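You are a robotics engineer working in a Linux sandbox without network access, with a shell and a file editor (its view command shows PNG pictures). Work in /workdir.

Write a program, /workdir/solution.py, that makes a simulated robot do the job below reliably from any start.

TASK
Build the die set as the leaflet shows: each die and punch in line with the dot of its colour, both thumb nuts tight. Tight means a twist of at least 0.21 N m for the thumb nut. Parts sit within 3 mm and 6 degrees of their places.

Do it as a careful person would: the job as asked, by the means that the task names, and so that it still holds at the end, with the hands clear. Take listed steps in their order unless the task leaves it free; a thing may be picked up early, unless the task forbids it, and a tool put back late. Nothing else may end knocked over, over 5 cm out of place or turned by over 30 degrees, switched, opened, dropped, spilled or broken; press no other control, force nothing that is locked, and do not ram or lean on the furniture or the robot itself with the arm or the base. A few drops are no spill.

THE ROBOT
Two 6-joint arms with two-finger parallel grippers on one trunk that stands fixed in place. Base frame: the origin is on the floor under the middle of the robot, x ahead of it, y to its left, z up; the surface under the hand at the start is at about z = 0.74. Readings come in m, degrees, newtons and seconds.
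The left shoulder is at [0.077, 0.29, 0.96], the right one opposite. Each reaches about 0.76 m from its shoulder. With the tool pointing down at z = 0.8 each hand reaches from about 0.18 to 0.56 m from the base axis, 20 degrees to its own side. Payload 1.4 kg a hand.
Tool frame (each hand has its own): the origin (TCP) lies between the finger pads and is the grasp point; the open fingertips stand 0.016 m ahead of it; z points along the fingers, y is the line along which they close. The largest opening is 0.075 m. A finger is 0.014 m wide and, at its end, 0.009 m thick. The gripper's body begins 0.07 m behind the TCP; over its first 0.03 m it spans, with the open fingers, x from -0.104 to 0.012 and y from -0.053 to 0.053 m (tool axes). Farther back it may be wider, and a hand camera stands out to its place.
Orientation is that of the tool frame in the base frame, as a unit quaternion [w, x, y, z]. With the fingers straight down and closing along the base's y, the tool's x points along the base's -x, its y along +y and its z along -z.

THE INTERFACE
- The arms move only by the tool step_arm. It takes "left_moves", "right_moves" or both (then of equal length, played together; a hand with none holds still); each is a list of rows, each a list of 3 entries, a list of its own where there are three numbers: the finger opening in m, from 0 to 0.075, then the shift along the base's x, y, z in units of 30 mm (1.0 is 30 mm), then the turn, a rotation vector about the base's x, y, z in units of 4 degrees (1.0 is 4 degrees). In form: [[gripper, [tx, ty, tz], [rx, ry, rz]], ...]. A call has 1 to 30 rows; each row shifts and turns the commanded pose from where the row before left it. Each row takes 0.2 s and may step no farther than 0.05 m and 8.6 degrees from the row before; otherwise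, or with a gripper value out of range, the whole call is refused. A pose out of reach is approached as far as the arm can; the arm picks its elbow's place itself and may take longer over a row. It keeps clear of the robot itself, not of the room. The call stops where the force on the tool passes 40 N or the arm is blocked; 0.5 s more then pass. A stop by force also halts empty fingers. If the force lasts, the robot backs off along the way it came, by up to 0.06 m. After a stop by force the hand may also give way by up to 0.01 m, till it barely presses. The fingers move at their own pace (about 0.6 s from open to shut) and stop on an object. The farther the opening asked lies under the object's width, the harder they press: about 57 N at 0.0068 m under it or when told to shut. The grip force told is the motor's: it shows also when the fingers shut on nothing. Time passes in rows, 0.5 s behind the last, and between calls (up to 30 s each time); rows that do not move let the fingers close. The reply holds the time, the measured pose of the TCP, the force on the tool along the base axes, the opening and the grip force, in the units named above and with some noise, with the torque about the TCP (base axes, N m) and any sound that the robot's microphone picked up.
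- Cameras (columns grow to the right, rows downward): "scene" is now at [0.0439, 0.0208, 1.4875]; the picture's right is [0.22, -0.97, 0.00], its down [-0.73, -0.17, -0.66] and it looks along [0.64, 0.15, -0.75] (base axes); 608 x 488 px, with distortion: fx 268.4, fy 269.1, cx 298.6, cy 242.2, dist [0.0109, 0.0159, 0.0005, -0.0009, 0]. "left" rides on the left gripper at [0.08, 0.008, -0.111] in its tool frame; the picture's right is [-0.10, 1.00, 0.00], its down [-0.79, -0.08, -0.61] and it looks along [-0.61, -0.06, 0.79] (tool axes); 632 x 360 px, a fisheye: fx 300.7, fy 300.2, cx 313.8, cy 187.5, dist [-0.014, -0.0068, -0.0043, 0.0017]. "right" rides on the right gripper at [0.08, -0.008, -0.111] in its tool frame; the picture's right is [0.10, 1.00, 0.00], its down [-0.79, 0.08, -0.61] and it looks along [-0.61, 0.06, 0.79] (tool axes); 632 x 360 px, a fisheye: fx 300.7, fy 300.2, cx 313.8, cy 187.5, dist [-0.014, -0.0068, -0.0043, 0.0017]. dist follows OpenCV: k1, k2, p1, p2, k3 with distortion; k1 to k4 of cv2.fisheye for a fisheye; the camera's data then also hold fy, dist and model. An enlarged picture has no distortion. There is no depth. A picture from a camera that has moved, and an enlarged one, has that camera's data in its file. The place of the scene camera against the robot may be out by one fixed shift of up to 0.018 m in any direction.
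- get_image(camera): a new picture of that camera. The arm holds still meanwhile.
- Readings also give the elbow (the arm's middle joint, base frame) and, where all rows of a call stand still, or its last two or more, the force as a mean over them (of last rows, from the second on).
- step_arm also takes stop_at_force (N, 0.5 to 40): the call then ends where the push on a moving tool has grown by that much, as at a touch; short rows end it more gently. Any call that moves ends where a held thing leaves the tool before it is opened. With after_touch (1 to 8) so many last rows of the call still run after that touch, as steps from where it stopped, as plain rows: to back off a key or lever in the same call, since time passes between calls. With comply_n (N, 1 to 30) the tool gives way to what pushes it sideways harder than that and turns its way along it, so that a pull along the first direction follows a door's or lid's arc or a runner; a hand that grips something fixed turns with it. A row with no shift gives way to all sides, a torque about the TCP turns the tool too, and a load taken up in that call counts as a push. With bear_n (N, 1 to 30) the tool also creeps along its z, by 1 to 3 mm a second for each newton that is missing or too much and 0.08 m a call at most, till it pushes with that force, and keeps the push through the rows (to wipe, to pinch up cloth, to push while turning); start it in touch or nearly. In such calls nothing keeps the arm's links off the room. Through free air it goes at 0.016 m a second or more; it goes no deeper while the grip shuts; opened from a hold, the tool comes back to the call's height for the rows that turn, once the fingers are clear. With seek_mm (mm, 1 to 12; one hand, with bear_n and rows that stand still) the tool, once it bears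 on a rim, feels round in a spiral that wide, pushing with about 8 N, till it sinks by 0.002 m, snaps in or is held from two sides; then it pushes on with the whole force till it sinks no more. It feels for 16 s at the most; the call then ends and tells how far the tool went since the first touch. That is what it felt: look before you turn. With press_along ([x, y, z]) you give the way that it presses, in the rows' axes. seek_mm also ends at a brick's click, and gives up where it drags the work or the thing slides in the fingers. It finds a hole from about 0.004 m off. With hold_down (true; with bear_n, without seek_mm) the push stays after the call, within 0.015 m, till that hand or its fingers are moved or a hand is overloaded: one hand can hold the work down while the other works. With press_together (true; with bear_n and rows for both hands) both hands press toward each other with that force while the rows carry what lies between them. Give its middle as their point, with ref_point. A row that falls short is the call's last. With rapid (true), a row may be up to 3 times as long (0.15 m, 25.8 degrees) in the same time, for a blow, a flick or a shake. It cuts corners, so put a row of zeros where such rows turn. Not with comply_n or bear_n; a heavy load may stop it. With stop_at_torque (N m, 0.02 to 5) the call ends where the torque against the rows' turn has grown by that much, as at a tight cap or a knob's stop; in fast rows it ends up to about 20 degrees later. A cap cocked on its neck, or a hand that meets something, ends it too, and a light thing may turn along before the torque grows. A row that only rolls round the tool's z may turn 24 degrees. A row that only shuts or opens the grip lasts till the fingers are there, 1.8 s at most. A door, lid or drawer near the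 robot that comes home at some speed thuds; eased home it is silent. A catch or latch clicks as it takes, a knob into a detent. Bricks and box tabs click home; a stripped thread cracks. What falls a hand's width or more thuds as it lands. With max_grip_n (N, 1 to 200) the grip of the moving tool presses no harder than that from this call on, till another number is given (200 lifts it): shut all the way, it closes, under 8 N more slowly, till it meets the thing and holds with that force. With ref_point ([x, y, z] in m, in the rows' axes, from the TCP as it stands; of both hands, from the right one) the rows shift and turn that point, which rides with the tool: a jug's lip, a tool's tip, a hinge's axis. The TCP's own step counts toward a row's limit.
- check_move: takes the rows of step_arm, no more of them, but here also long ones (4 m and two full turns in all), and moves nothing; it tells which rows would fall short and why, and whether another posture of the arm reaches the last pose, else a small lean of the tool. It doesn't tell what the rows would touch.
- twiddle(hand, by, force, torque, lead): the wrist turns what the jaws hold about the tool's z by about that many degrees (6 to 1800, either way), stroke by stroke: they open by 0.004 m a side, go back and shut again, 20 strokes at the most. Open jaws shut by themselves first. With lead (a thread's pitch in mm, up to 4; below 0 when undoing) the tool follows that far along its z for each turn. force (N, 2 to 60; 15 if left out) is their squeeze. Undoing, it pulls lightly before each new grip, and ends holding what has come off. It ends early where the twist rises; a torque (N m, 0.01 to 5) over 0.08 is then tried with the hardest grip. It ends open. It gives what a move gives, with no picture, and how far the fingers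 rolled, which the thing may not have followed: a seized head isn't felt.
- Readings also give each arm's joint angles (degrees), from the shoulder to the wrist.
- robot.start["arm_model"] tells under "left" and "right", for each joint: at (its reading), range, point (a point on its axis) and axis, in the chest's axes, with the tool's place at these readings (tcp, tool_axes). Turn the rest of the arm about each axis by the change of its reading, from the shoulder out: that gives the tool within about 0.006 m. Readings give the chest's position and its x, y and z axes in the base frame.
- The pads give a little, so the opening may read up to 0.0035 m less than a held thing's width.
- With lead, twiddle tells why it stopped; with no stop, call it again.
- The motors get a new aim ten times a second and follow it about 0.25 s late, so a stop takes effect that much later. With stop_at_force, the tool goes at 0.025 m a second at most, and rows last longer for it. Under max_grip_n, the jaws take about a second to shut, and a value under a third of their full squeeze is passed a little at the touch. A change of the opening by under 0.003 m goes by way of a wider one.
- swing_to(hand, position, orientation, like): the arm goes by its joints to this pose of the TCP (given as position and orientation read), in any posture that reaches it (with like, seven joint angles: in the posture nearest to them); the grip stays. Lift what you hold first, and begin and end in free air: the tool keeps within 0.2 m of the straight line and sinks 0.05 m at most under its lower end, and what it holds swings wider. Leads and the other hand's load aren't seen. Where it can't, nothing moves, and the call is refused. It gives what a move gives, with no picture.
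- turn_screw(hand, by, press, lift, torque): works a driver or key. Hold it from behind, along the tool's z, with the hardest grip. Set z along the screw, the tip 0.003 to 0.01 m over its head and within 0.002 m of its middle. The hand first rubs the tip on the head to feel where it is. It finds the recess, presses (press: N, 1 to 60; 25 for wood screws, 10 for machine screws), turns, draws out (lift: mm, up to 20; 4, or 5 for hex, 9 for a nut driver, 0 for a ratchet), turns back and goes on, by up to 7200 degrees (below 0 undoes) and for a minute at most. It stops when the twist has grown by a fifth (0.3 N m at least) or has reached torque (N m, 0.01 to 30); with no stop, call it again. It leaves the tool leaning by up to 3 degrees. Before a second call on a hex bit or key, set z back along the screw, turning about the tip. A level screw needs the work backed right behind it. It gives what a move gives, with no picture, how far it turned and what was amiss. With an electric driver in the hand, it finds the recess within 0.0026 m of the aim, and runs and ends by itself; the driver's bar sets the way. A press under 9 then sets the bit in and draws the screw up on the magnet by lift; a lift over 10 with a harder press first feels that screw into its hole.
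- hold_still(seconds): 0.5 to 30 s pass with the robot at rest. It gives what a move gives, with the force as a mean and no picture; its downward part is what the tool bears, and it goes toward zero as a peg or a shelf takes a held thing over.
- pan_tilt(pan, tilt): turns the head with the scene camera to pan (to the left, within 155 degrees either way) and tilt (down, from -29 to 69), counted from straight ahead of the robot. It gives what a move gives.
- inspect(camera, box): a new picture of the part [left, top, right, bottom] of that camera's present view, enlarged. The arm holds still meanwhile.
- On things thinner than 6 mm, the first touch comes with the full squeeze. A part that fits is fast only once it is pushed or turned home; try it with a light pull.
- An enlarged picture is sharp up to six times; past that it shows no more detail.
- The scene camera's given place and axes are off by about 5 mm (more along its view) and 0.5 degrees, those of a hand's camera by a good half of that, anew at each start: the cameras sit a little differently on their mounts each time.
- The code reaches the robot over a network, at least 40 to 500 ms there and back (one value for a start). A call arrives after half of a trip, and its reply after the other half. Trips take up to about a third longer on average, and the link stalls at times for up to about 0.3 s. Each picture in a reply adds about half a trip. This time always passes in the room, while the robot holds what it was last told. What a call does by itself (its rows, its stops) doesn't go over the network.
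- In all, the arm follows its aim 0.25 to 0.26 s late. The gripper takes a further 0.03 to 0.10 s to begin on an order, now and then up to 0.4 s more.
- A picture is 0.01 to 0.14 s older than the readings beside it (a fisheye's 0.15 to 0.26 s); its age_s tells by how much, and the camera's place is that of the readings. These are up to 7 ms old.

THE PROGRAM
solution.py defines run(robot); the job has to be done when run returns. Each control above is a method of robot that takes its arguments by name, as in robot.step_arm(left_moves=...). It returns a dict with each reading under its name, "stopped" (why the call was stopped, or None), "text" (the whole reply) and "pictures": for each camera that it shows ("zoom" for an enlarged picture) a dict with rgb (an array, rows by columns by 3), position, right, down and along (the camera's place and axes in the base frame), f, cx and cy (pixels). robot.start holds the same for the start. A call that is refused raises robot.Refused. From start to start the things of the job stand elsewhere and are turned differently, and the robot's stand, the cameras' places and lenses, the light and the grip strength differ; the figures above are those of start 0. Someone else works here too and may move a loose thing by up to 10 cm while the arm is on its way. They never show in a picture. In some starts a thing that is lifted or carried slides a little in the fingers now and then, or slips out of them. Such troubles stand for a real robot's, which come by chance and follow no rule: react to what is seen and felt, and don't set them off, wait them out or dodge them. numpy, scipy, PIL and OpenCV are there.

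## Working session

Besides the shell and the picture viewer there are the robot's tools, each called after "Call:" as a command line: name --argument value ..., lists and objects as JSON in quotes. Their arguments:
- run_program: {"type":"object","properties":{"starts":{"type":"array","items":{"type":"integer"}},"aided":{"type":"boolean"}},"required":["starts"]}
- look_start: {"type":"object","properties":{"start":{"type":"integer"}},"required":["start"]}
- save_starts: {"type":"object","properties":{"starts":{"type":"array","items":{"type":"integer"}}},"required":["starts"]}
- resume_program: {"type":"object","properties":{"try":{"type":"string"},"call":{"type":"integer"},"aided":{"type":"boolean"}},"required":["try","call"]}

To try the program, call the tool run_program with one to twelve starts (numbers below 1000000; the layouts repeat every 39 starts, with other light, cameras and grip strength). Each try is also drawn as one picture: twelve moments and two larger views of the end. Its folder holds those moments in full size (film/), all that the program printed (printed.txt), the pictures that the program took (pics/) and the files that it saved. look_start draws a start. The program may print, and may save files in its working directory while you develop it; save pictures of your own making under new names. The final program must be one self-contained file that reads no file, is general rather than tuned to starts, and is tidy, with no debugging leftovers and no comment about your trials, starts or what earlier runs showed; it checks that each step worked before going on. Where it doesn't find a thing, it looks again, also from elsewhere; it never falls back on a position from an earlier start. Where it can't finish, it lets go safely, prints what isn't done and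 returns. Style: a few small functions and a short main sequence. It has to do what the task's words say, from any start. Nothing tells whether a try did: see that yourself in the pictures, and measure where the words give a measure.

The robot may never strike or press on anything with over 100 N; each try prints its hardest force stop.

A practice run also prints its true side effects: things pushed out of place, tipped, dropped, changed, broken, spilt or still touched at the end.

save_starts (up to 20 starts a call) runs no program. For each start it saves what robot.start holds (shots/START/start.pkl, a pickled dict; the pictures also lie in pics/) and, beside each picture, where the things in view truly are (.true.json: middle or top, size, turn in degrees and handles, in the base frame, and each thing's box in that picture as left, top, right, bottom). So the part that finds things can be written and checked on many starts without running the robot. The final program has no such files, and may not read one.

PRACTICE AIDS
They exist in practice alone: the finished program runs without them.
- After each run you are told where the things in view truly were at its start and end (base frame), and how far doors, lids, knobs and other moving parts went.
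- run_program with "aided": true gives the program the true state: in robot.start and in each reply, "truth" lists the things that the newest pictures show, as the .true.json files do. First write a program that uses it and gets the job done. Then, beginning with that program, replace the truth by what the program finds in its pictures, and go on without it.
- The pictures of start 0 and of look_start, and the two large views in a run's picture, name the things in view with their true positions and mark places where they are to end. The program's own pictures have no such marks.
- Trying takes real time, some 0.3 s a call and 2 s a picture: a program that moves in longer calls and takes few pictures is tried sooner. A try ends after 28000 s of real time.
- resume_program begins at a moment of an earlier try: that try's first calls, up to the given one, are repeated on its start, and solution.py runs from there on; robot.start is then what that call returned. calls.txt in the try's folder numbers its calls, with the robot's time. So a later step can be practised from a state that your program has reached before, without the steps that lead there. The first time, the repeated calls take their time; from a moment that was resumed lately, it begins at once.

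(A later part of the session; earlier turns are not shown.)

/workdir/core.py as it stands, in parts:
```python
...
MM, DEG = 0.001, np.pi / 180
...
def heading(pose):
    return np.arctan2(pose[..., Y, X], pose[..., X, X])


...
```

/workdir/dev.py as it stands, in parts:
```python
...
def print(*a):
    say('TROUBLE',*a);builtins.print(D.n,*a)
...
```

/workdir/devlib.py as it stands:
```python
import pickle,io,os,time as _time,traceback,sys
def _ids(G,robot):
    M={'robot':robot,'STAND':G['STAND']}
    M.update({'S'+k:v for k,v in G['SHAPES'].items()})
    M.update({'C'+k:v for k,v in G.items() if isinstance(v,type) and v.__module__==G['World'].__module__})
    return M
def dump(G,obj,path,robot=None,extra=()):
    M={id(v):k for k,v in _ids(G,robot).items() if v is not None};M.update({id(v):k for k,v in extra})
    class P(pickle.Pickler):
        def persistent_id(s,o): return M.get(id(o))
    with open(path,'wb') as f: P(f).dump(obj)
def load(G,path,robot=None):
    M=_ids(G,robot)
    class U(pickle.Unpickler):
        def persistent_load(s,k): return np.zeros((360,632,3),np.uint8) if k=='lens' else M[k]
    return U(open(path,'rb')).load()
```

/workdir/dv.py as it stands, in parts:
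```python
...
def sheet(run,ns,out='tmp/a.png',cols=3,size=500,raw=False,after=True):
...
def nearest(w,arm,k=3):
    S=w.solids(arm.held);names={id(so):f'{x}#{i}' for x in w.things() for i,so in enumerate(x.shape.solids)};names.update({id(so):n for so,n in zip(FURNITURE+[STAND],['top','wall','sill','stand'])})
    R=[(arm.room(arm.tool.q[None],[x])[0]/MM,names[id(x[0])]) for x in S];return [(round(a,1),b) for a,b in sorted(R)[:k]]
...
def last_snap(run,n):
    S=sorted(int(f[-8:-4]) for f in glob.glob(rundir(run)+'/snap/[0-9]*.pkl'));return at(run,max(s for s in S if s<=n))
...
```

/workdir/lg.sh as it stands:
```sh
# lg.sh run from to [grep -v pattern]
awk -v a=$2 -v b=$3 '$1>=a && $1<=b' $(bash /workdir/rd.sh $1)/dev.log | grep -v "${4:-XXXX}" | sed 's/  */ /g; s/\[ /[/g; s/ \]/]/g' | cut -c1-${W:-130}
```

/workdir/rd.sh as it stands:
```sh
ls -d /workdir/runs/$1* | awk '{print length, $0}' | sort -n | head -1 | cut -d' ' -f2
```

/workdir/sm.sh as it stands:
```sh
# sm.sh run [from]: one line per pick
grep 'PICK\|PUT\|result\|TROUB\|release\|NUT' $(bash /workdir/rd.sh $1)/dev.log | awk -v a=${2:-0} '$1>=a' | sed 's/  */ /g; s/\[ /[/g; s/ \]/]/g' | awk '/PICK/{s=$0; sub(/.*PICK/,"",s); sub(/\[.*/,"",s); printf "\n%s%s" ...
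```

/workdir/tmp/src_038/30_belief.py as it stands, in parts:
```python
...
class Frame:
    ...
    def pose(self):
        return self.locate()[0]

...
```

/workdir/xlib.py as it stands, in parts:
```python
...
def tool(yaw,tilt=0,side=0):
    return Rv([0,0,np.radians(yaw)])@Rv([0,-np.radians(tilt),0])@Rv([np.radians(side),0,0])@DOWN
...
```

```bash
cd /workdir && sed -n 60,147p src/30_belief.py && timeout 100 python - <<'E'
from dv import *
for n in (520,523,526,528,531,534,543,549,552):
    try:
        w,arm,v=last_snap('036_start20',n);print(n,(arm.tool.q/DEG).round(),nearest(w,arm),w.bench.pose[:3,3],w.bench_half,heading(w.bench.pose)/DEG,w.belief.mean[arm.tool.offset]/DEG)
    except Exception as e: print(n,e)
E
W=150 bash lg.sh 036_start20 518 556 'see '
```

```text
        jacobian = self.seen_from(other)[1]
        return jacobian @ self.belief.cov @ jacobian.T

    def put(self, parent, local, spread):
        """Forgets what was known and starts from this pose."""
        self.parent, self.local = parent, local
        self.belief.fade(self.slot, np.zeros(6), spread)

    def slack(self, spread, pivot=np.zeros(3)):
        """Twists, as columns, by which the frame may have moved about a point in its parent's frame."""
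        return lever(self.seen_from(self.parent)[0][:3, 3] - pivot) * spread

    def loosen(self, slack):
        self.belief.cov[self.slot, self.slot] += slack @ slack.T

    def hand_to(self, parent):
        """Lets the frame ride on another parent from now on, keeping what is known."""
        self.local, jacobian = self.seen_from(parent)
        self.parent, change = parent, np.eye(Belief.SIZE)
        change[self.slot] = jacobian
        self.belief.mean[self.slot] = 0
        self.belief.cov = change @ self.belief.cov @ change.T

    def pin(self, other, points, axis, value, spread):
        """Takes in that these points of the frame have that coordinate in the other frame."""
        pose, jacobian = self.seen_from(other)
        places = carry(pose, np.array(points, float))
        rows = np.array([lever(place - pose[:3, 3])[axis] for place in places]) @ jacobian
        self.belief.learn(rows, np.eye(len(rows)) / spread ** 2, (value - places[:, axis]) / spread ** 2)


class Thing(Frame):
    def __init__(self, belief, kind, paint=None):
        super().__init__(belief)
        self.kind, self.paint, self.shape = kind, paint, SHAPES[kind]
        self.found, self.fitted, self.tight, self.mishaps, self.goal = False, False, False, 0, None

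    def __str__(self):
        return f"{self.paint} {self.kind}"


NO_LOAD = (0.0, np.zeros(3))


class Tool(Frame):
    """A hand's true TCP: the joints as read, plus their offsets, play, sag and a wandering rest."""
    WANDER = 0.13 * DEG

    def __init__(self, belief, side, q):
        super().__init__(belief, spread=sigmas(3, 0.6))
        self.side, self.q, self.way, self.load = side, q, np.zeros(6), NO_LOAD
        self.offset = belief.add(np.full(6, 2.0 * DEG))
        self.play = belief.add(np.full(6, 0.12 * DEG), -0.2 * DEG)
        self.sag = belief.add(np.array([0, 0.1, 0.1, 0.2, 0.2, 0.2]) * DEG, np.array([0, 0, 0, 0.25, 0, 0]) * DEG)
        self.wander = belief.add(np.full(6, self.WANDER))

    def moved(self, q):
        step = q - self.q
        self.q, self.way = q, np.clip(self.way + step / (0.25 * DEG), -1, 1)
        keep = np.exp(-(np.abs(step) + 0.3 * np.abs(step).max()) / 0.35)
        self.belief.fade(self.wander, keep, self.WANDER * np.sqrt(1 - keep ** 2))

    def torques(self, q):
        frames = links(self.side, q)
        return gravity_torques(self.side, frames) + load_torques(self.side, frames, *self.load)

    def locate(self, q=None, way=None):
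        q, way = (self.q, self.way) if q is None else (q, way)
        terms = ((self.offset, 1), (self.wander, 1), (self.play, way), (self.sag, self.torques(q)))
        frames = links(self.side, q + sum(self.belief.mean[slot] * by for slot, by in terms))
        root = shift(*SHOULDER * [1, self.side, 1])
        pose = nudge(root, self.belief.mean[self.slot]) @ inv(root) @ frames[-1]
        jacobian, twists = np.zeros((6, Belief.SIZE)), joint_twists(self.side, frames)
        jacobian[:, self.slot] = lever(pose[:3, 3] - root[:3, 3])
        for slot, by in terms:
            jacobian[:, slot] = twists * by
        return pose, jacobian

    def rough_joints(self, poses):
        """About what the joints read with the tool truly at these poses."""
        root, mean = shift(*SHOULDER * [1, self.side, 1]), self.belief.mean
        return joints_for(self.side, root @ inv(nudge(root, mean[self.slot])) @ poses) - mean[self.offset]

    def exact_joints(self, pose, way):
        """What the joints read with the tool truly at the pose, when they came there that way."""
        aim = self.rough_joints(pose)
        return 2 * aim - self.rough_joints(self.locate(aim, way)[0])

520 [ -4.  32. 109.  72.  50.  42.] [(np.float64(-0.6), 'silver punch plate#0'), (np.float64(13.8), 'blue punch#0'), (np.float64(17.1), 'blue punch#1')] [0.416 0.207 0.74 ] [0.222 0.577] 0.2740571792517173 [-0.385  0.075  0.059  2.756 -0.669  1.946]
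523 [ -6.  44. 102.  82.  46.  30.] [(np.float64(-2.3), 'silver punch plate#0'), (np.float64(-2.2), 'bench leaflet#0'), (np.float64(14.4), 'blue punch#0')] [0.416 0.207 0.74 ] [0.222 0.577] 0.2722289159238816 [-0.369  0.096  0.02   2.755 -0.66   1.937]
526 [ -6.  44. 103.  81.  46.  30.] [(np.float64(-4.4), 'silver punch plate#0'), (np.float64(-3.5), 'bench leaflet#0'), (np.float64(12.2), 'blue punch#0')] [0.416 0.207 0.74 ] [0.222 0.577] 0.27238120384255643 [-0.369  0.102  0.018  2.752 -0.657  1.936]
528 [ -6.  46. 103.  80.  46.  30.] [(np.float64(-9.0), 'bench leaflet#0'), (np.float64(-3.1), 'silver punch plate#0'), (np.float64(12.6), 'blue punch#0')] [0.416 0.207 0.74 ] [0.222 0.577] 0.27216991983403777 [-0.372  0.105  0.008  2.75  -0.66   1.934]
531 [ -6.  46. 102.  80.  46.  30.] [(np.float64(-9.3), 'bench leaflet#0'), (np.float64(-4.8), 'silver punch plate#0'), (np.float64(13.1), 'blue punch#0')] [0.416 0.207 0.74 ] [0.222 0.577] 0.2725164782791915 [-0.374  0.108  0.018  2.751 -0.66   1.936]
534 [ -6.  46. 103.  79.  46.  30.] [(np.float64(-8.7), 'bench leaflet#0'), (np.float64(-3.5), 'silver punch plate#0'), (np.float64(12.1), 'blue punch#0')] [0.416 0.207 0.74 ] [0.222 0.577] 0.272550912852889 [-0.378  0.11   0.043  2.749 -0.658  1.935]
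543 [ -5.  46. 103.  79.  46.  31.] [(np.float64(-9.2), 'bench leaflet#0'), (np.float64(-4.6), 'silver punch plate#0'), (np.float64(13.8), 'blue punch#0')] [0.416 0.207 0.74 ] [0.222 0.577] 0.2709453638184395 [-0.38   0.096  0.039  2.773 -0.657  1.932]
549 [ -5.  46. 103.  78.  46.  31.] [(np.float64(-9.2), 'bench leaflet#0'), (np.float64(-3.8), 'silver punch plate#0'), (np.float64(12.2), 'blue punch#0')] [0.416 0.207 0.74 ] [0.222 0.577] 0.27078228807074084 [-0.378  0.097  0.038  2.777 -0.657  1.929]
552 [ -5.  46. 103.  78.  46.  31.] [(np.float64(-9.2), 'bench leaflet#0'), (np.float64(-3.8), 'silver punch plate#0'), (np.float64(12.2), 'blue punch#0')] [0.416 0.207 0.74 ] [0.222 0.577] 0.27078228807074084 [-0.378  0.097  0.038  2.777 -0.657  1.929]
 519 952.0 over [-3.9 9.5 53.4] entry 51 L12.3
 520 954.4 slide 7.0 miss [-0.2 -0.3 0.3 -0.2 0.5 0.2] F [-3.8, -1.2, 1.0]
 521 954.4 MISS yellow punch 0.39/0.46 d [0. 0. 0. 0. 0. 0.] sd[0.9 0.1 1.] f642
 521 954.4 over [0.4 -0.4 56.3] entry 51 L0.8
 522 957.6 slide 9.9 miss [-1.3 -0.2 -2.7 0. 0.4 0.] F [0.3, 0.5, 2.5]
 523 957.6 over [1. 1.3 49.] entry 51 L0.4
 524 959.9 slide 6.2 miss [-1.1 0.2 -5. 0. 0.3 0.] F [-2.4, -1.7, 3.4]
 526 963.1 over [0. -0.8 43.2] entry 51 L0.1
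 527 965.7 slide 18.0 miss [0.5 0.2 -8.7 0.1 0.2 0.1] F [-5.8, -2.8, 5.6]
 528 965.7 over [0.2 -0.6 34.3] entry 51 L0.2
 529 967.9 slide 6.0 miss [0.2 0.2 -6. 0.1 0.1 0.] F [-6.2, -1.2, 4.1]
 531 971.1 over [0.2 -0.5 35.4] entry 51 L0.5
 532 973.2 slide 6.0 miss [-0.1 0.2 -5.9 0.1 -0.4 -0.1] F [-0.6, -1.5, 2.9]
 534 976.5 over [0.1 -1.3 32.5] entry 51 L0.2
 535 978.8 slide 4.6 miss [-0.6 -0.9 1.2 0.1 -0.3 -0.4] F [2.9, 2.7, -2.2]
 536 978.8 MISS black stripper plate 0.37/0.37 d [0. 0. 0. 0. 0. 0.] sd[0.2 0.2 0.3] f574
 536 978.8 over [-1.1 1.1 34.5] entry 51 L0.3
 537 981.0 slide 2.7 miss [-0.5 -1.6 1.3 0.1 -0. -0.3] F [1.4, 2.0, -2.3]
 538 982.0 slide 2.1 miss [-0.6 -0.9 0.3 -0.3 0.2 0.1] F [-0.2, 2.5, -1.0]
 539 983.1 slide 1.1 miss [-0.3 -0.8 0.7 -0.2 0.3 0.1] F [3.0, 1.8, 1.6]
 540 984.1 slide 1.1 miss [-0.3 -0.8 0.7 -0.2 0.3 0.1] F [1.4, 1.6, 0.7]
 541 985.2 slide 1.1 miss [-0.3 -0.4 0.9 -0.1 0.2 0.2] F [-1.8, 1.0, 2.1]
 542 986.7 slide 10.1 miss [-0.6 -0.3 -6.3 -0.3 0.3 -0.] F [-0.6, -0.6, 4.7]
 543 986.7 over [-0.1 1.1 32.4] entry 51 L0.5
 544 988.6 slide 6.1 miss [-0. -0.5 -5.8 0. 0.7 0.3] F [-4.2, 0.2, 3.1]
 546 991.9 over [0. 0.8 32.] entry 51 L0.7
 547 994.0 slide 6.1 miss [-0.3 -0.3 -6. -0.2 0.2 0.1] F [0.4, 1.6, 4.0]
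 549 997.2 over [-0. 0.7 30.] entry 51 L0.5
 550 1000.0 slide 36.0 miss [-0.9 -0.1 -0.9 -0. -0.2 0.1] F [2.5, 1.1, -4.1]
 550 1000.0 TROUBLE the yellow punch does not go in
 551 1000.8 grip 0.0 -> 13.2 55.0
 552 1002.2 PUT yellow punch None [315.5 -159.9 742.5]
 552 1002.2 release 0.0
 553 1016.0 travel left [62.9 45.7 83.8 31.8 89.8 2.2] miss [0.1 -0.5 1.2 -1. 0.2 -0.2]
 554 1016.0 over [-8.2 16.1 2.9] entry 0 L0.4
 555 1018.5 slide 14.4 miss [2.5 -1.3 1.3 -0.6 -0.2 0.2] F [-0.7, 2.5, 1.2]
 556 1019.7 slide 3.1 miss [1.5 0.2 1. -0.2 -0.2 0.2] F [0.3, -2.3, -0.9]
```

```bash
cd /workdir && bash sm.sh 038_start53 | tail -12 | cut -c1-200; W=150 bash lg.sh 038_start53 436 512 'see [sbo]'
```

```text
113 green die right tilt 0 roll 0 -> bench rel 0.0 [-0.8 -1.3 -1.6] L0.1 
137 green die left tilt 0 roll 0 -> set rel 1.0 [0.1 0.1 -0.] L0.1 
164 blue die left tilt 0 roll 0 -> set rel 0.0 [0.3 -0.2 -0.1] L0.3 
193 bronze spacer left tilt 28 roll 0 -> set rel 15.0 [-0.2 0.4 -0.] L0.0 
229 bronze spacer right tilt 35 roll 0 -> set rel 15.0 [0.1 -0.2 -0.] L0.1 
262 black stripper plate left tilt 10 roll 0 -> set rel 10.0 [0.1 -0.4 0.3] L0.1 
295 purple spring left tilt 0 roll 0 -> set rel 0.0 [0.5 -0.1 0.2] L0.5 
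322 purple spring left tilt 0 roll 0 -> set rel 0.0 [-0. -0.5 0.2] L0.6 
348 silver punch plate left tilt 0 roll -7 -> set rel 0.0 [0.2 0.2 0.] L0.4 
380 green punch left tilt -20 roll 0 -> set rel 0.0 [-0.1 -0. 0.1] L0.5 
408 red punch right tilt -20 roll 0 -> bench rel 0.0 [3.9 -1.1 1.8] L2.8 
435 red punch left tilt -27 roll 0 -> set rel 9.0 !557 !562 !567 !572 !577 !582 !586 !590 !594 !598 !602 !606 !610 !614 !619 !624 !629 !634 !638 !642 !646 !650 !654 !658 !662 !666 !666 !671 
 436 990.9 travel right [-85. -10. 110. 80. 90. 0.] miss [-0.3 0.4 0.2 -0.4 -0. -0.1]
 437 997.5 travel left [57. 28.9 131. -18.7 132.8 47.1] miss [-0.1 0.2 0.3 -0.9 -0. 0.]
 438 997.5 see red punch 0.45/0.82 d [1.7 0.3 4.7 2.1 4.4 -1.2] sd[1.3 1. 1.5] f832
 439 1001.2 slide 5.5 miss [1. -1. 0.6 -0.6 -0.1 0.2] F [-0.7, -0.3, -3.9]
 440 1002.9 slide 15.6 miss [-0.1 1.2 -1.9 0. 0.1 0.1] F [0.6, -1.7, 0.9]
 441 1002.9 see red punch 0.85 d [0.1 -1.1 0.2 1.3 0. -1.4] sd[1.1 0.7 1.2] f874
 442 1005.8 slide 1.0 miss [0.9 -0.9 1.5 -0.4 -0.3 0.1] F [1.0, -2.9, -3.3]
 443 1007.4 slide 14.5 miss [0.6 -0.8 -0.2 -0.2 -0.2 -0.2] F [0.1, -0.2, 2.5]
 444 1007.4 see red punch 0.65/0.78 d [-2. -1.4 0.3 0.8 -1.7 0.1] sd[0.7 0.5 1.1] f907
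 445 1010.4 slide 1.9 miss [-0.6 0.3 -1. -0.2 0. 0.1] F [1.6, -0.2, 2.8]
 446 1011.9 grip 0.0 -> 13.2 59.9
 447 1013.8 slide 30.0 miss [0.8 -1.3 1. -0.5 -0.2 0.1] F [0.2, 0.3, -3.7]
 448 1013.8 see red punch 0.75 d [-0.8 0. -0.1 0.1 -0.6 -0.5] sd[0.5 0.2 0.8] f1391
 448 1013.8 hold [-0.4 0. 0.3 0.1 -0.6 -0.5]
 448 1013.8 PUT red punch silver punch plate [-12.5 0. -41.]
 448 1013.8 release 9.0
 449 1021.3 travel left [29.9 28.4 93.1 73.8 112.8 -49.1] miss [-0.3 -0.4 0.5 -0.2 0.4 -0.4]
 450 1021.3 see red punch 0.66/0.77 d [-0.1 0. 0.2 -0.2 0. 0.3] sd[0.4 0.1 0.7] f678
 450 1021.3 over [-4.3 0.4 67.8] entry 51 L0.5
 451 1024.7 slide 13.3 miss [-0.1 1.2 0.7 0.4 -0.2 -0.1] F [-0.5, -2.0, 1.8]
 452 1026.2 slide 1.5 miss [0.1 1.2 0.6 0.4 -0.2 -0.2] F [4.0, -3.1, 0.1]
 453 1027.6 slide 1.4 miss [0.1 0.7 0.7 0.3 -0. 0.] F [3.2, -2.4, -0.3]
 454 1027.6 see red punch 0.68/0.73 d [-0. 0. 0. -0.2 -0. 0.4] sd[0.4 0.1 0.7] f642
 454 1027.6 over [-1.1 0.6 53.7] entry 51 L0.3
 455 1030.8 slide 1.4 miss [0.6 0.1 -0.7 0.1 -0. -0.1] F [-3.5, 1.0, -0.4]
 456 1032.7 slide 10.0 miss [-0.6 0.6 -3.5 -0. -0. -0.] F [0.3, 0.1, 2.5]
 457 1032.7 see red punch 0.71 d [0. 0.1 0. -0.5 0. 0.8] sd[0.4 0.1 0.6] f629
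 457 1032.7 over [-0.6 -0.5 49.8] entry 51 L0.2
 458 1035.8 slide 6.1 miss [-0.3 0.2 -5.6 -0.2 0.5 0.3] F [-2.0, -0.8, 3.1]
 460 1039.4 see red punch 0.70 d [-0. 0. 0. -0.5 -0. 1.] sd[0.3 0.1 0.6] f632
 460 1039.4 over [1. -0.6 49.7] entry 51 L0.6
 461 1042.4 slide 6.0 miss [-0.7 -0.6 -5.9 -0.6 0.5 0.5] F [-3.9, 0.3, 3.6]
 463 1046.1 see red punch 0.81 d [-0. -0. 0. -0.5 -0. 1.] sd[0.3 0.1 0.6] f625
 463 1046.1 over [5.9 0.5 43.6] entry 51 L1.3
 464 1049.8 slide 18.3 miss [0.9 -3.8 -1.6 -1.4 -0.4 0.1] F [0.0, 1.6, 0.8]
 465 1049.8 see red punch 0.76 d [-0.1 -0. 0.1 -0.2 -0. 0.4] sd[0.3 0.1 0.5] f575
 465 1049.8 over [5.6 0.9 27.5] entry 51 L1.4
 466 1053.3 slide 18.2 miss [-0.1 -3.2 -11.9 -1.2 -0. 0.3] F [0.4, -0.8, 6.0]
 467 1053.3 see red punch 0.80 d [-0. -0. 0. -0.3 -0. 0.5] sd[0.3 0.1 0.5] f554
 467 1053.3 over [4.9 0.6 21.8] entry 51 L1.2
 468 1056.6 slide 6.8 miss [1. -3.9 -6.1 -1.4 -0.5 0.5] F [-5.3, 3.8, 2.0]
 470 1060.4 see red punch 0.72 d [-0. -0. -0. -0.2 -0. 0.4] sd[0.3 0.1 0.5] f559
 470 1060.4 over [5. 1.6 21.9] entry 51 L1.7
 471 1063.7 slide 6.6 miss [0.8 -3.5 -6. -1.4 -0.8 0.8] F [2.6, -2.6, 1.0]
 473 1067.3 see red punch 0.71 d [-0. -0. -0. -0.2 -0. 0.4] sd[0.3 0.1 0.5] f558
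 473 1067.3 over [4.4 1.1 21.2] entry 51 L0.7
 474 1070.4 slide 5.5 miss [1.2 -3.2 -0.9 -1.1 -0.2 0.4] F [-1.7, 2.6, -0.8]
 475 1071.8 slide 3.5 miss [0.7 -2.8 -1.7 -1. -0.2 0.2] F [-4.5, 4.2, -0.2]
 476 1073.3 slide 3.3 miss [0.6 -2.7 -1.7 -1. -0.2 0.2] F [-5.3, 2.8, -0.6]
 477 1073.3 see red punch 0.82 d [-0. -0. 0. -0.1 -0. 0.3] sd[0.3 0.1 0.5] f574
 477 1073.3 over [4.9 0.9 27.] entry 51 L1.1
 478 1076.2 slide 4.1 miss [0.5 -3.2 -1.7 -1. -0.4 0.4] F [-2.6, 3.2, -0.9]
 479 1077.8 slide 3.7 miss [0.5 -3.1 -2.2 -1. -0.3 0.3] F [1.6, 0.1, -1.0]
 480 1079.2 slide 3.8 miss [0.9 -2.9 -1.8 -1. -0.2 0.] F [-1.5, 3.2, -0.9]
 481 1080.7 slide 3.6 miss [0.8 -2.9 -2. -0.9 -0.3 0.1] F [-0.1, 3.0, -1.4]
 482 1082.2 slide 3.7 miss [0.8 -2.7 -1.7 -0.8 -0.3 0.1] F [-2.0, 3.3, -0.4]
 483 1084.0 slide 10.3 miss [0.8 -2.5 -4.1 -0.8 -0.3 0.1] F [0.0, 2.3, 5.1]
 484 1084.0 see red punch 0.87 d [-0. -0. 0. -0. -0. 0.1] sd[0.3 0.1 0.5] f554
 484 1084.0 over [4.1 0.9 21.4] entry 51 L0.9
 485 1087.1 slide 6.7 miss [0.8 -2.9 -5.7 -0.8 -0.3 0.1] F [-2.4, 4.3, 4.4]
 487 1090.7 see red punch 0.84 d [-0. -0. 0. -0. -0. 0.1] sd[0.3 0.1 0.5] f554
 487 1090.7 over [4.1 1.2 21.3] entry 51 L1.0
 488 1093.7 slide 6.6 miss [0.7 -3. -5.9 -0.9 -0.5 0.1] F [-1.0, 3.0, 4.0]
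 490 1097.5 see red punch 0.84 d [-0. -0. 0. -0.1 -0. 0.2] sd[0.3 0.1 0.4] f555
 490 1097.5 over [4.1 1. 21.3] entry 51 L0.9
 491 1100.7 slide 6.2 miss [1.2 -4.2 0. -1.1 -0.2 -0.] F [0.3, 3.6, -2.8]
 492 1102.2 slide 4.4 miss [0.9 -4. -0.5 -1.1 -0.2 0.] F [-0.2, 3.9, -1.5]
 493 1103.7 slide 4.2 miss [0.7 -3.9 -0.7 -1. -0.2 0.1] F [1.6, 2.0, -1.5]
 494 1103.7 see red punch 0.85 d [-0. -0. 0. -0.1 -0. 0.2] sd[0.2 0.1 0.4] f571
 494 1103.7 over [5.7 0.9 25.4] entry 51 L1.2
 495 1106.7 slide 4.4 miss [1. -4.2 -1.3 -1.2 -0.2 -0.] F [1.2, 3.1, -2.6]
 496 1108.2 slide 4.5 miss [0.8 -4.2 -1.3 -1.2 -0.4 0.2] F [-0.9, 4.0, -2.4]
 497 1109.7 slide 4.5 miss [0.9 -3.8 -1.6 -1.1 -0.1 -0.2] F [-1.4, 5.3, -2.2]
 498 1111.2 slide 4.2 miss [0.6 -3.4 -1.8 -1. -0.2 -0.] F [1.3, 3.2, -3.2]
 499 1112.7 slide 3.9 miss [0.7 -3.5 -1.7 -1. -0.3 0.] F [0.1, 4.5, -2.1]
 500 1114.8 slide 10.5 miss [0.4 -2.9 -4.1 -0.8 -0.3 0.] F [-0.2, 4.3, 2.6]
 501 1114.8 see red punch 0.88 d [-0. -0. 0.1 -0.2 -0. 0.4] sd[0.2 0.1 0.4] f550
 501 1114.8 over [4.2 0.9 21.7] entry 51 L1.0
 502 1117.7 slide 6.7 miss [1.1 -3.1 -4.7 -1. -0.5 0.4] F [-4.0, 7.9, 2.6]
 504 1121.4 see red punch 0.94 d [-0. -0. 0. -0.2 -0. 0.4] sd[0.2 0.1 0.4] f547
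 504 1121.4 over [4.1 1. 20.4] entry 51 L1.3
 505 1124.2 slide 6.5 miss [0.5 -2.8 -5.7 -1.1 -0.6 0.7] F [2.3, 1.0, 3.5]
 507 1127.8 see red punch 0.92 d [-0. -0. 0. -0.3 0. 0.5] sd[0.2 0.1 0.4] f545
 507 1127.8 over [3.7 0.8 20.2] entry 51 L0.9
 508 1130.9 slide 4.2 miss [1.4 0.3 2.4 -0.1 -0.3 0.2] F [-0.7, 2.1, -4.3]
 509 1132.4 slide 2.7 miss [1.1 -0. 0.3 -0.2 -0.2 -0.1] F [-1.4, 3.0, -2.9]
 510 1133.9 slide 1.1 miss [0.7 0.2 0.3 -0. -0.2 0.1] F [2.7, 0.4, -1.8]
 511 1133.9 see red punch 0.89 d [-0. -0. 0. -0.3 -0. 0.5] sd[0.2 0.1 0.4] f556
 511 1133.9 over [0.4 0.6 23.2] entry 51 L0.2
 512 1137.9 slide 10.0 miss [0.4 0. -5.5 0.2 -0. 0.2] F [0.0, 1.6, 3.5]
```

```bash
cd /workdir && W=150 bash lg.sh 038_start53 450 467 'slide\|over' ; timeout 200 python -c "
from dv import *
sheet('038_start53',[448,454,460,463,467,511],size=620)"
```

```text
 450 1021.3 see red punch 0.66/0.77 d [-0.1 0. 0.2 -0.2 0. 0.3] sd[0.4 0.1 0.7] f678
 450 1021.3 see silver base 0.92 d [1.2 0.1 0.3 -0. 0.2 0.] sd[0.2 0.2 0.3] f678
 450 1021.3 see silver punch plate 0.81 d [0. 0.1 0. 0. 0.1 0.] sd[0.2 0.1 0.3] f678
 450 1021.3 see orange top plate 0.94 d [-0. 0. 0. 0. -0. 0.] sd[0.2 0.2 0.3] f678
 454 1027.6 see red punch 0.68/0.73 d [-0. 0. 0. -0.2 -0. 0.4] sd[0.4 0.1 0.7] f642
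 454 1027.6 see silver base 0.93 d [-0. -0.1 -0.6 -0. -0. 0.] sd[0.2 0.2 0.3] f642
 454 1027.6 see silver punch plate 0.75 d [0. 0. -0. 0.1 0. 0.] sd[0.2 0.1 0.3] f642
 454 1027.6 see orange top plate 0.92 d [-0. 0. 0. -0. -0. 0.] sd[0.2 0.2 0.3] f642
 457 1032.7 see red punch 0.71 d [0. 0.1 0. -0.5 0. 0.8] sd[0.4 0.1 0.6] f629
 457 1032.7 see silver base 0.92 d [-0.4 -0.5 0.4 0.1 -0. 0.1] sd[0.2 0.2 0.3] f629
 457 1032.7 see silver punch plate 0.81 d [0. -0. 0. 0.1 0. 0.] sd[0.2 0.1 0.3] f629
 457 1032.7 see orange top plate 0.88 d [-0. -0. 0. 0. -0. -0.] sd[0.2 0.2 0.3] f629
 460 1039.4 see red punch 0.70 d [-0. 0. 0. -0.5 -0. 1.] sd[0.3 0.1 0.6] f632
 460 1039.4 see silver base 0.91 d [-0.3 0.1 0. 0. -0.1 -0.1] sd[0.2 0.2 0.3] f632
 460 1039.4 see silver punch plate 0.76 d [0. -0. 0. 0.1 0. 0.] sd[0.2 0.1 0.3] f632
 460 1039.4 see orange top plate 0.86 d [-0.1 -0. 0. 0. -0. -0.] sd[0.2 0.2 0.3] f632
 463 1046.1 see red punch 0.81 d [-0. -0. 0. -0.5 -0. 1.] sd[0.3 0.1 0.6] f625
 463 1046.1 see silver base 0.74 d [-0.9 -0. -0.7 -0.1 -0.1 0.1] sd[0.2 0.2 0.3] f625
 463 1046.1 see silver punch plate 0.68 d [0. -0. -0.1 0.1 0. 0.] sd[0.2 0.1 0.3] f625
 463 1046.1 see orange top plate 0.93 d [0. 0. -0. -0. 0. 0.] sd[0.2 0.2 0.3] f625
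 465 1049.8 see red punch 0.76 d [-0.1 -0. 0.1 -0.2 -0. 0.4] sd[0.3 0.1 0.5] f575
 465 1049.8 see silver base 0.85 d [-0.1 -0.5 0.2 0. 0. 0.1] sd[0.2 0.2 0.4] f575
 465 1049.8 see silver punch plate 0.75 d [-0. -0. 0. -0. 0. -0.] sd[0.1 0.1 0.3] f575
 465 1049.8 see orange top plate 0.93 d [0. 0. -0. 0. 0. 0.] sd[0.2 0.2 0.3] f575
 467 1053.3 see red punch 0.80 d [-0. -0. 0. -0.3 -0. 0.5] sd[0.3 0.1 0.5] f554
 467 1053.3 see silver base 0.88 d [-0.4 0.8 -0.2 -0.1 -0.1 -0.] sd[0.2 0.2 0.3] f554
 467 1053.3 see silver punch plate 0.81 d [-0.1 0. 0.2 -0. -0. -0.1] sd[0.1 0.1 0.3] f554
 467 1053.3 see orange top plate 0.94 d [-0. 0. 0. -0. -0. 0.] sd[0.2 0.2 0.3] f554
```

View /workdir/tmp/a.png

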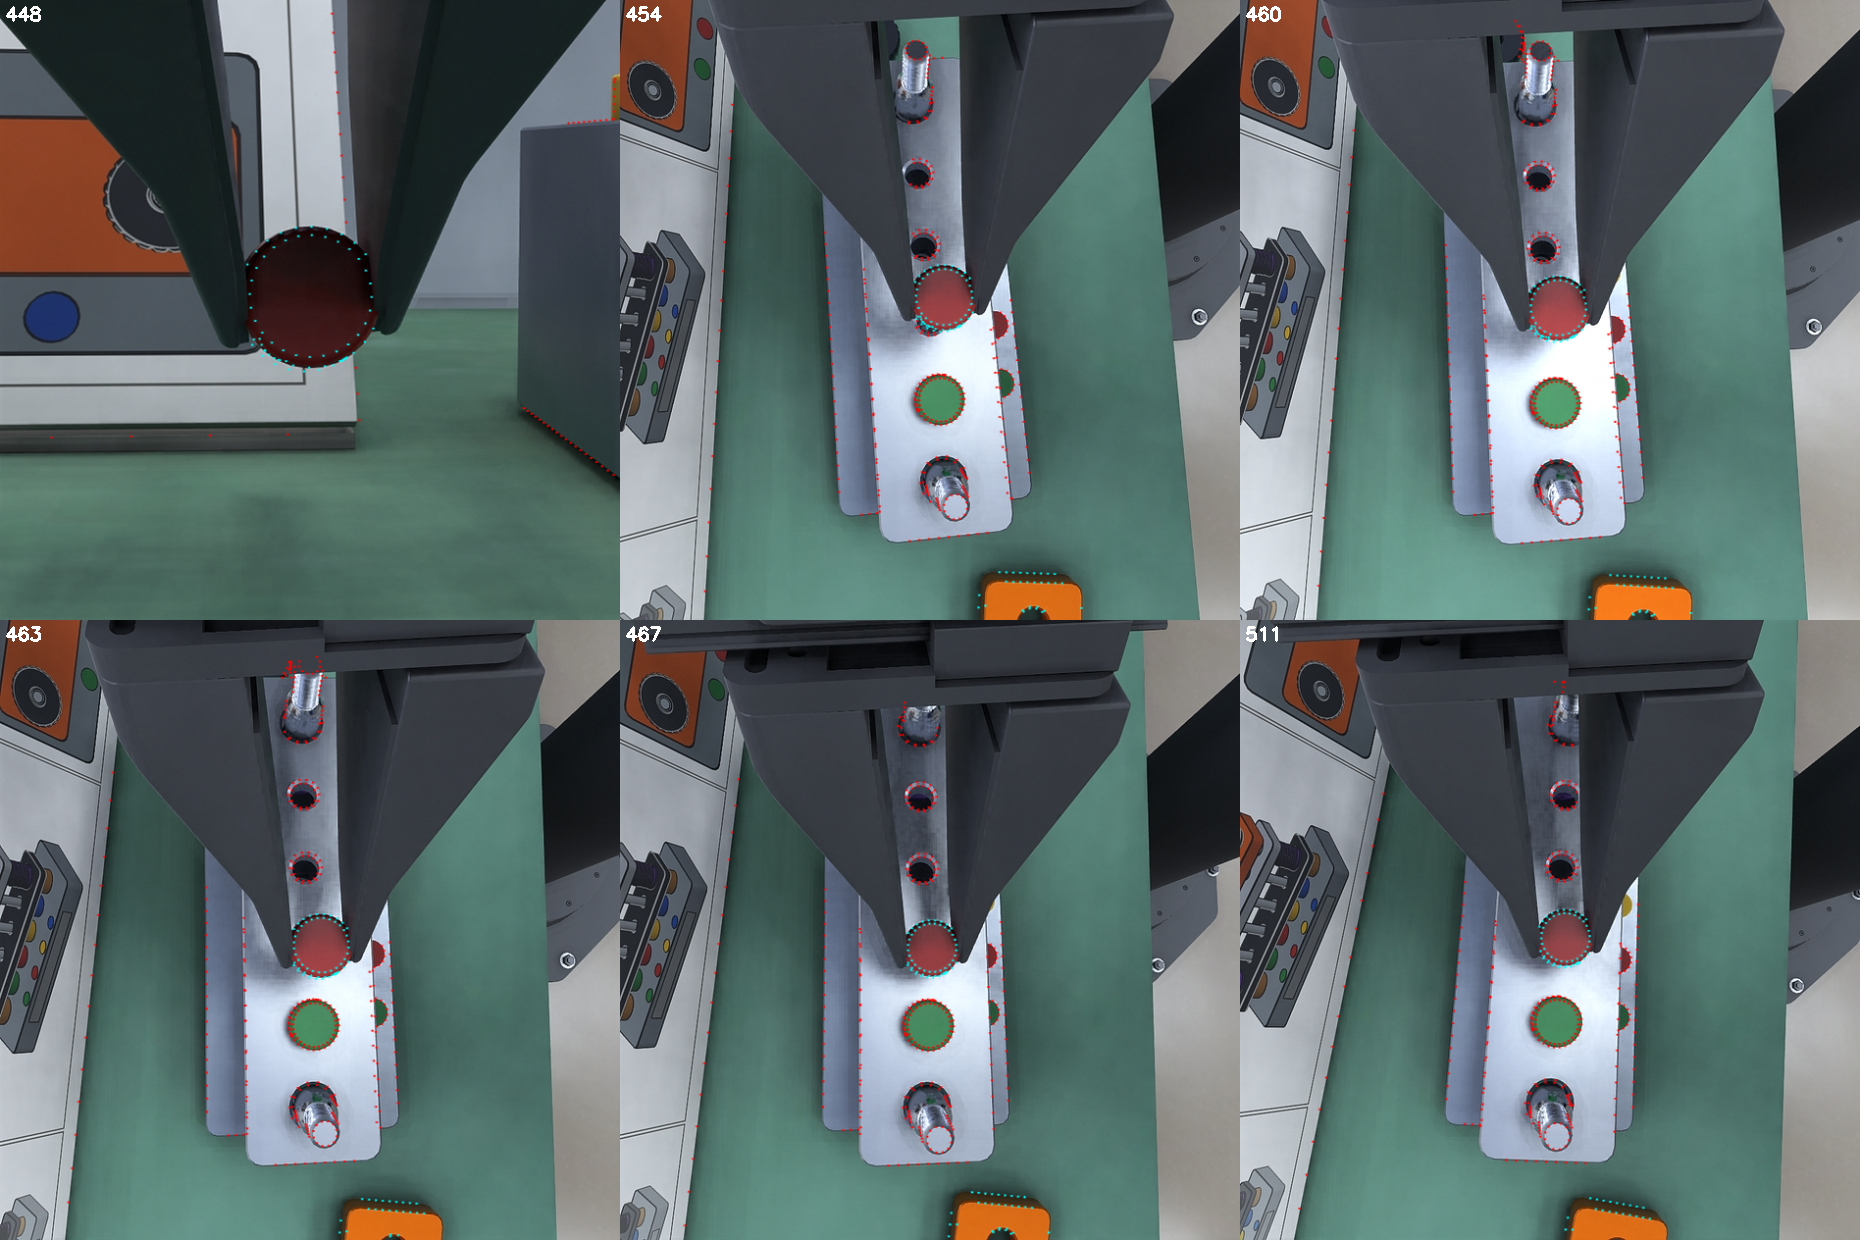

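```bash
cd /workdir && sed -n 85,146p src/20_shapes.py && cat fk.sh && grep -n 'STAND\|\.gaps(' src/*.py fk*.py *.py | grep -v '^core\|^solution' | cut -c1-140
```

```text
                shown = np.any([sight @ [-dz, dr] > 0 for dr, dz in (corner - before, after - corner)], axis=0)
                edges.append((points[shown], tangents[shown]))
        for d in self.drums:
            x, y = eye[X] / MM - d.x, eye[Y] / MM
            for side in (-1, 1) if np.hypot(x, y) > 1.5 * d.radius else ():
                angle = np.arctan2(y, x) + side * np.arccos(d.radius / np.hypot(x, y))
                flank = d.x + d.radius * np.cos(angle), d.radius * np.sin(angle)
                edges.append(line((*flank, d.foot + 0.7), (*flank, d.top - 0.7)))
        numbers = np.concatenate([np.full(len(points), i) for i, (points, _) in enumerate(edges)])
        return np.vstack([e[0] for e in edges]), np.vstack([e[1] for e in edges]), numbers


STATIONS, PILLARS, DOT_ROW = (-37.5, -12.5, 12.5, 37.5), (-63, 63), -31
HOLDER_SEATS = list(product((-60, -20, 20, 60), (-22, 22)))
BASE_TOP, STUD_TOP, HOLDER_TOP, RAIL_TOP = 24, 128, 58, 12


def plate(thickness, stations=()):
    return Shape([box((-80, 80), (-21, 21), (0, thickness))], edges=rim(79.6, 20.6, thickness) + rim(80, 21, 0.3),
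                 bores=[Bore(6.4, x) for x in PILLARS] + [Bore(4.3, x) for x in stations])


def sleeve(height, radius):
    return Shape(drums=[Drum(radius, 0, height)], edges=[ring(7, height), ring(7, 0)],
                 profiles=[[(0, height), (10.6, height), (11, height - 0.4), (11, 0.3), (10.7, 0)]])


def leaflet_border(margin):
    """Points that lie the margin outside the leaflet's foot and its lower sides."""
    y = 211 + margin
    return np.vstack([line((-2 - margin, -y, 3), (-2 - margin, y, 3))[0]]
                     + [line((4, side, 13), (58, side, 101))[0] for side in (-y, y)])


SHAPES = {
    "base": Shape([box((-85, 85), (-40, 40), (0, BASE_TOP))],
                  [Drum(r, foot, top, x) for x in PILLARS for r, foot, top in ((6, BASE_TOP, 107), (4, 109, STUD_TOP))],
                  rim(84.5, 39.5, BASE_TOP) + [ring(3, STUD_TOP, x, count=12) for x in PILLARS]
                  + [ring(r, BASE_TOP, x, y, 16) for x in STATIONS for r, y in ((8.4, 0), (6, DOT_ROW))]),
    "holder": Shape([box((-82, 82), (-40, 40), (0, HOLDER_TOP))],
                    edges=rim(81.6, 39.6, HOLDER_TOP) + rim(82, 40, 2)),
    "rack": Shape([box((x - 6, x + 6), (-105, 105), (0, RAIL_TOP)) for x in (-50, 50)],
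                  edges=[line((x, -100, z), (x, 100, z)) for x in (-56, -44, 44, 56) for z in (0, RAIL_TOP)]),
    "leaflet": Shape([Solid([(x, y, z) for x, z in ((0, 0), (-2, 3), (154, 259), (200, 0)) for y in (-211, 211)])],
                     edges=[line((-2, -205, 3), (-2, 205, 3))]
                     + [line((-2, y, 3), (76, y, 131)) for y in (-211, 211)], painted=leaflet_border(9)),
    "die": Shape(drums=[Drum(9.5, 12, 24), Drum(7, 0, 12)], edges=[ring(5, 24, count=20)],
                 profiles=[[(0, 24), (9, 24), (9.5, 23.5), (9.5, 12.2), (7, 12)], [(7, 12), (7, 1), (6.1, 0), (0, 0)]]),
    "punch": Shape(drums=[Drum(7.5, 51, 61), Drum(4, 6, 51), Drum(1.7, 0, 3.5)],
                   profiles=[[(0, 61), (6.45, 61), (7.5, 60), (7.5, 51.1), (4, 51)], [(4, 51), (4, 6), (1.7, 3)],
                             [(1.7, 3), (1.7, 0), (0, 0)]]),
    "spacer": sleeve(16, 11),
    "spring": sleeve(32, 10.7),
    "nut": Shape(drums=[Drum(15, 6, 16), Drum(9.4, 0, 6)], edges=[ring(4.9, 16, count=16)],
                 profiles=[[(0, 16), (14, 16), (15, 15), (15, 6.5), (14, 6)], [(9.4, 6), (9.4, 0.5), (8.9, 0)]]),
    "stripper plate": plate(8, STATIONS),
    "punch plate": plate(10, STATIONS),
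    "top plate": plate(12),
}


@cache
cd /workdir; python build.py; for s in ${@:-$(ls -d runs/008_start* | sed 's/.*start//' | sort -n)}; do echo $s; done | xargs -P2 -I{} sh -c 'python fake.py {} 2>&1 | tail -${T:-12} | uniq | cut -c1-150; grep -h leeway tmp/fake{}/dev.log | awk "{printf \"%s:%s/%s \",\$1,\$4,\$6} END{print \"\"}"'
src/50_world.py:9:STAND = box((-200, 161), (-430, 430), (860, 892))
src/50_world.py:51:        poses = [([STAND], np.eye(4)), (FURNITURE, self.bench.pose)][:1 + (self.bench_half is not None)]
src/60_arm.py:195:        return self.gaps(self.tool.locate(path[-1], np.zeros(6))[0] @ inv(tools[-1]) @ tools, balls, solids).min(1)
src/70_plan.py:128:        gaps = arm.gaps(up(height, tools[rest]), cloud, solids)
src/70_plan.py:228:        others = [(solid, pose) for solid, pose in world.solids(thing) if solid not in [STAND, *FURNITURE, *props]]
fk_hook.py:5:        S=arm.world.solids(arm.held);names={id(so):f'{x}#{i}' for x in arm.world.things() for i,so in enumerate(x.shape.solids)
devlib.py:3:    M={'robot':robot,'STAND':G['STAND']}
dv.py:85:    S=w.solids(arm.held);names={id(so):f'{x}#{i}' for x in w.things() for i,so in enumerate(x.shape.solids)};names.update({id(so):n
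fk_hook.py:5:        S=arm.world.solids(arm.held);names={id(so):f'{x}#{i}' for x in arm.world.things() for i,so in enumerate(x.shape.solids)
p3.py:3:sub(70,'''    others = [(solid, pose) for solid, pose in world.solids(thing) if solid not in [STAND, *FURNITURE]]
p3.py:13:        others = [(solid, pose) for solid, pose in world.solids(thing) if solid not in [STAND, *FURNITURE, *props]]
t_goal.py:2:def named(w,t): return [('stand',STAND,np.eye(4))]+[(n,f,w.bench.pose) for n,f in zip(('bench','wall','sill'),FURNITURE)]+[(f'{o
t_goal.py:12:        G=np.array([arm.gaps(up(goal.drop,Ts),B,[(so,p)]).min(1) for n,so,p in names]);best=np.argsort(-G.min(0))[:top]
t_way.py:6:S=w.solids(None);names={id(so):str(x) for x in w.things() for so in x.shape.solids};names.update({id(so):n for so,n in zip(FURNIT
t_why.py:3:    names=[('stand',STAND,np.eye(4))]+[(n,f,w.bench.pose) for n,f in zip(('bench','wall','sill'),FURNITURE)]+[(str(o),so,o.pose) 
t_why.py:8:        G=np.array([np.minimum(arm.gaps(Ts,B,[(so,p)]).min(1),arm.gaps(up(lift,Ts),B,[(so,p)]).min(1)) for n,so,p in names]);best
```

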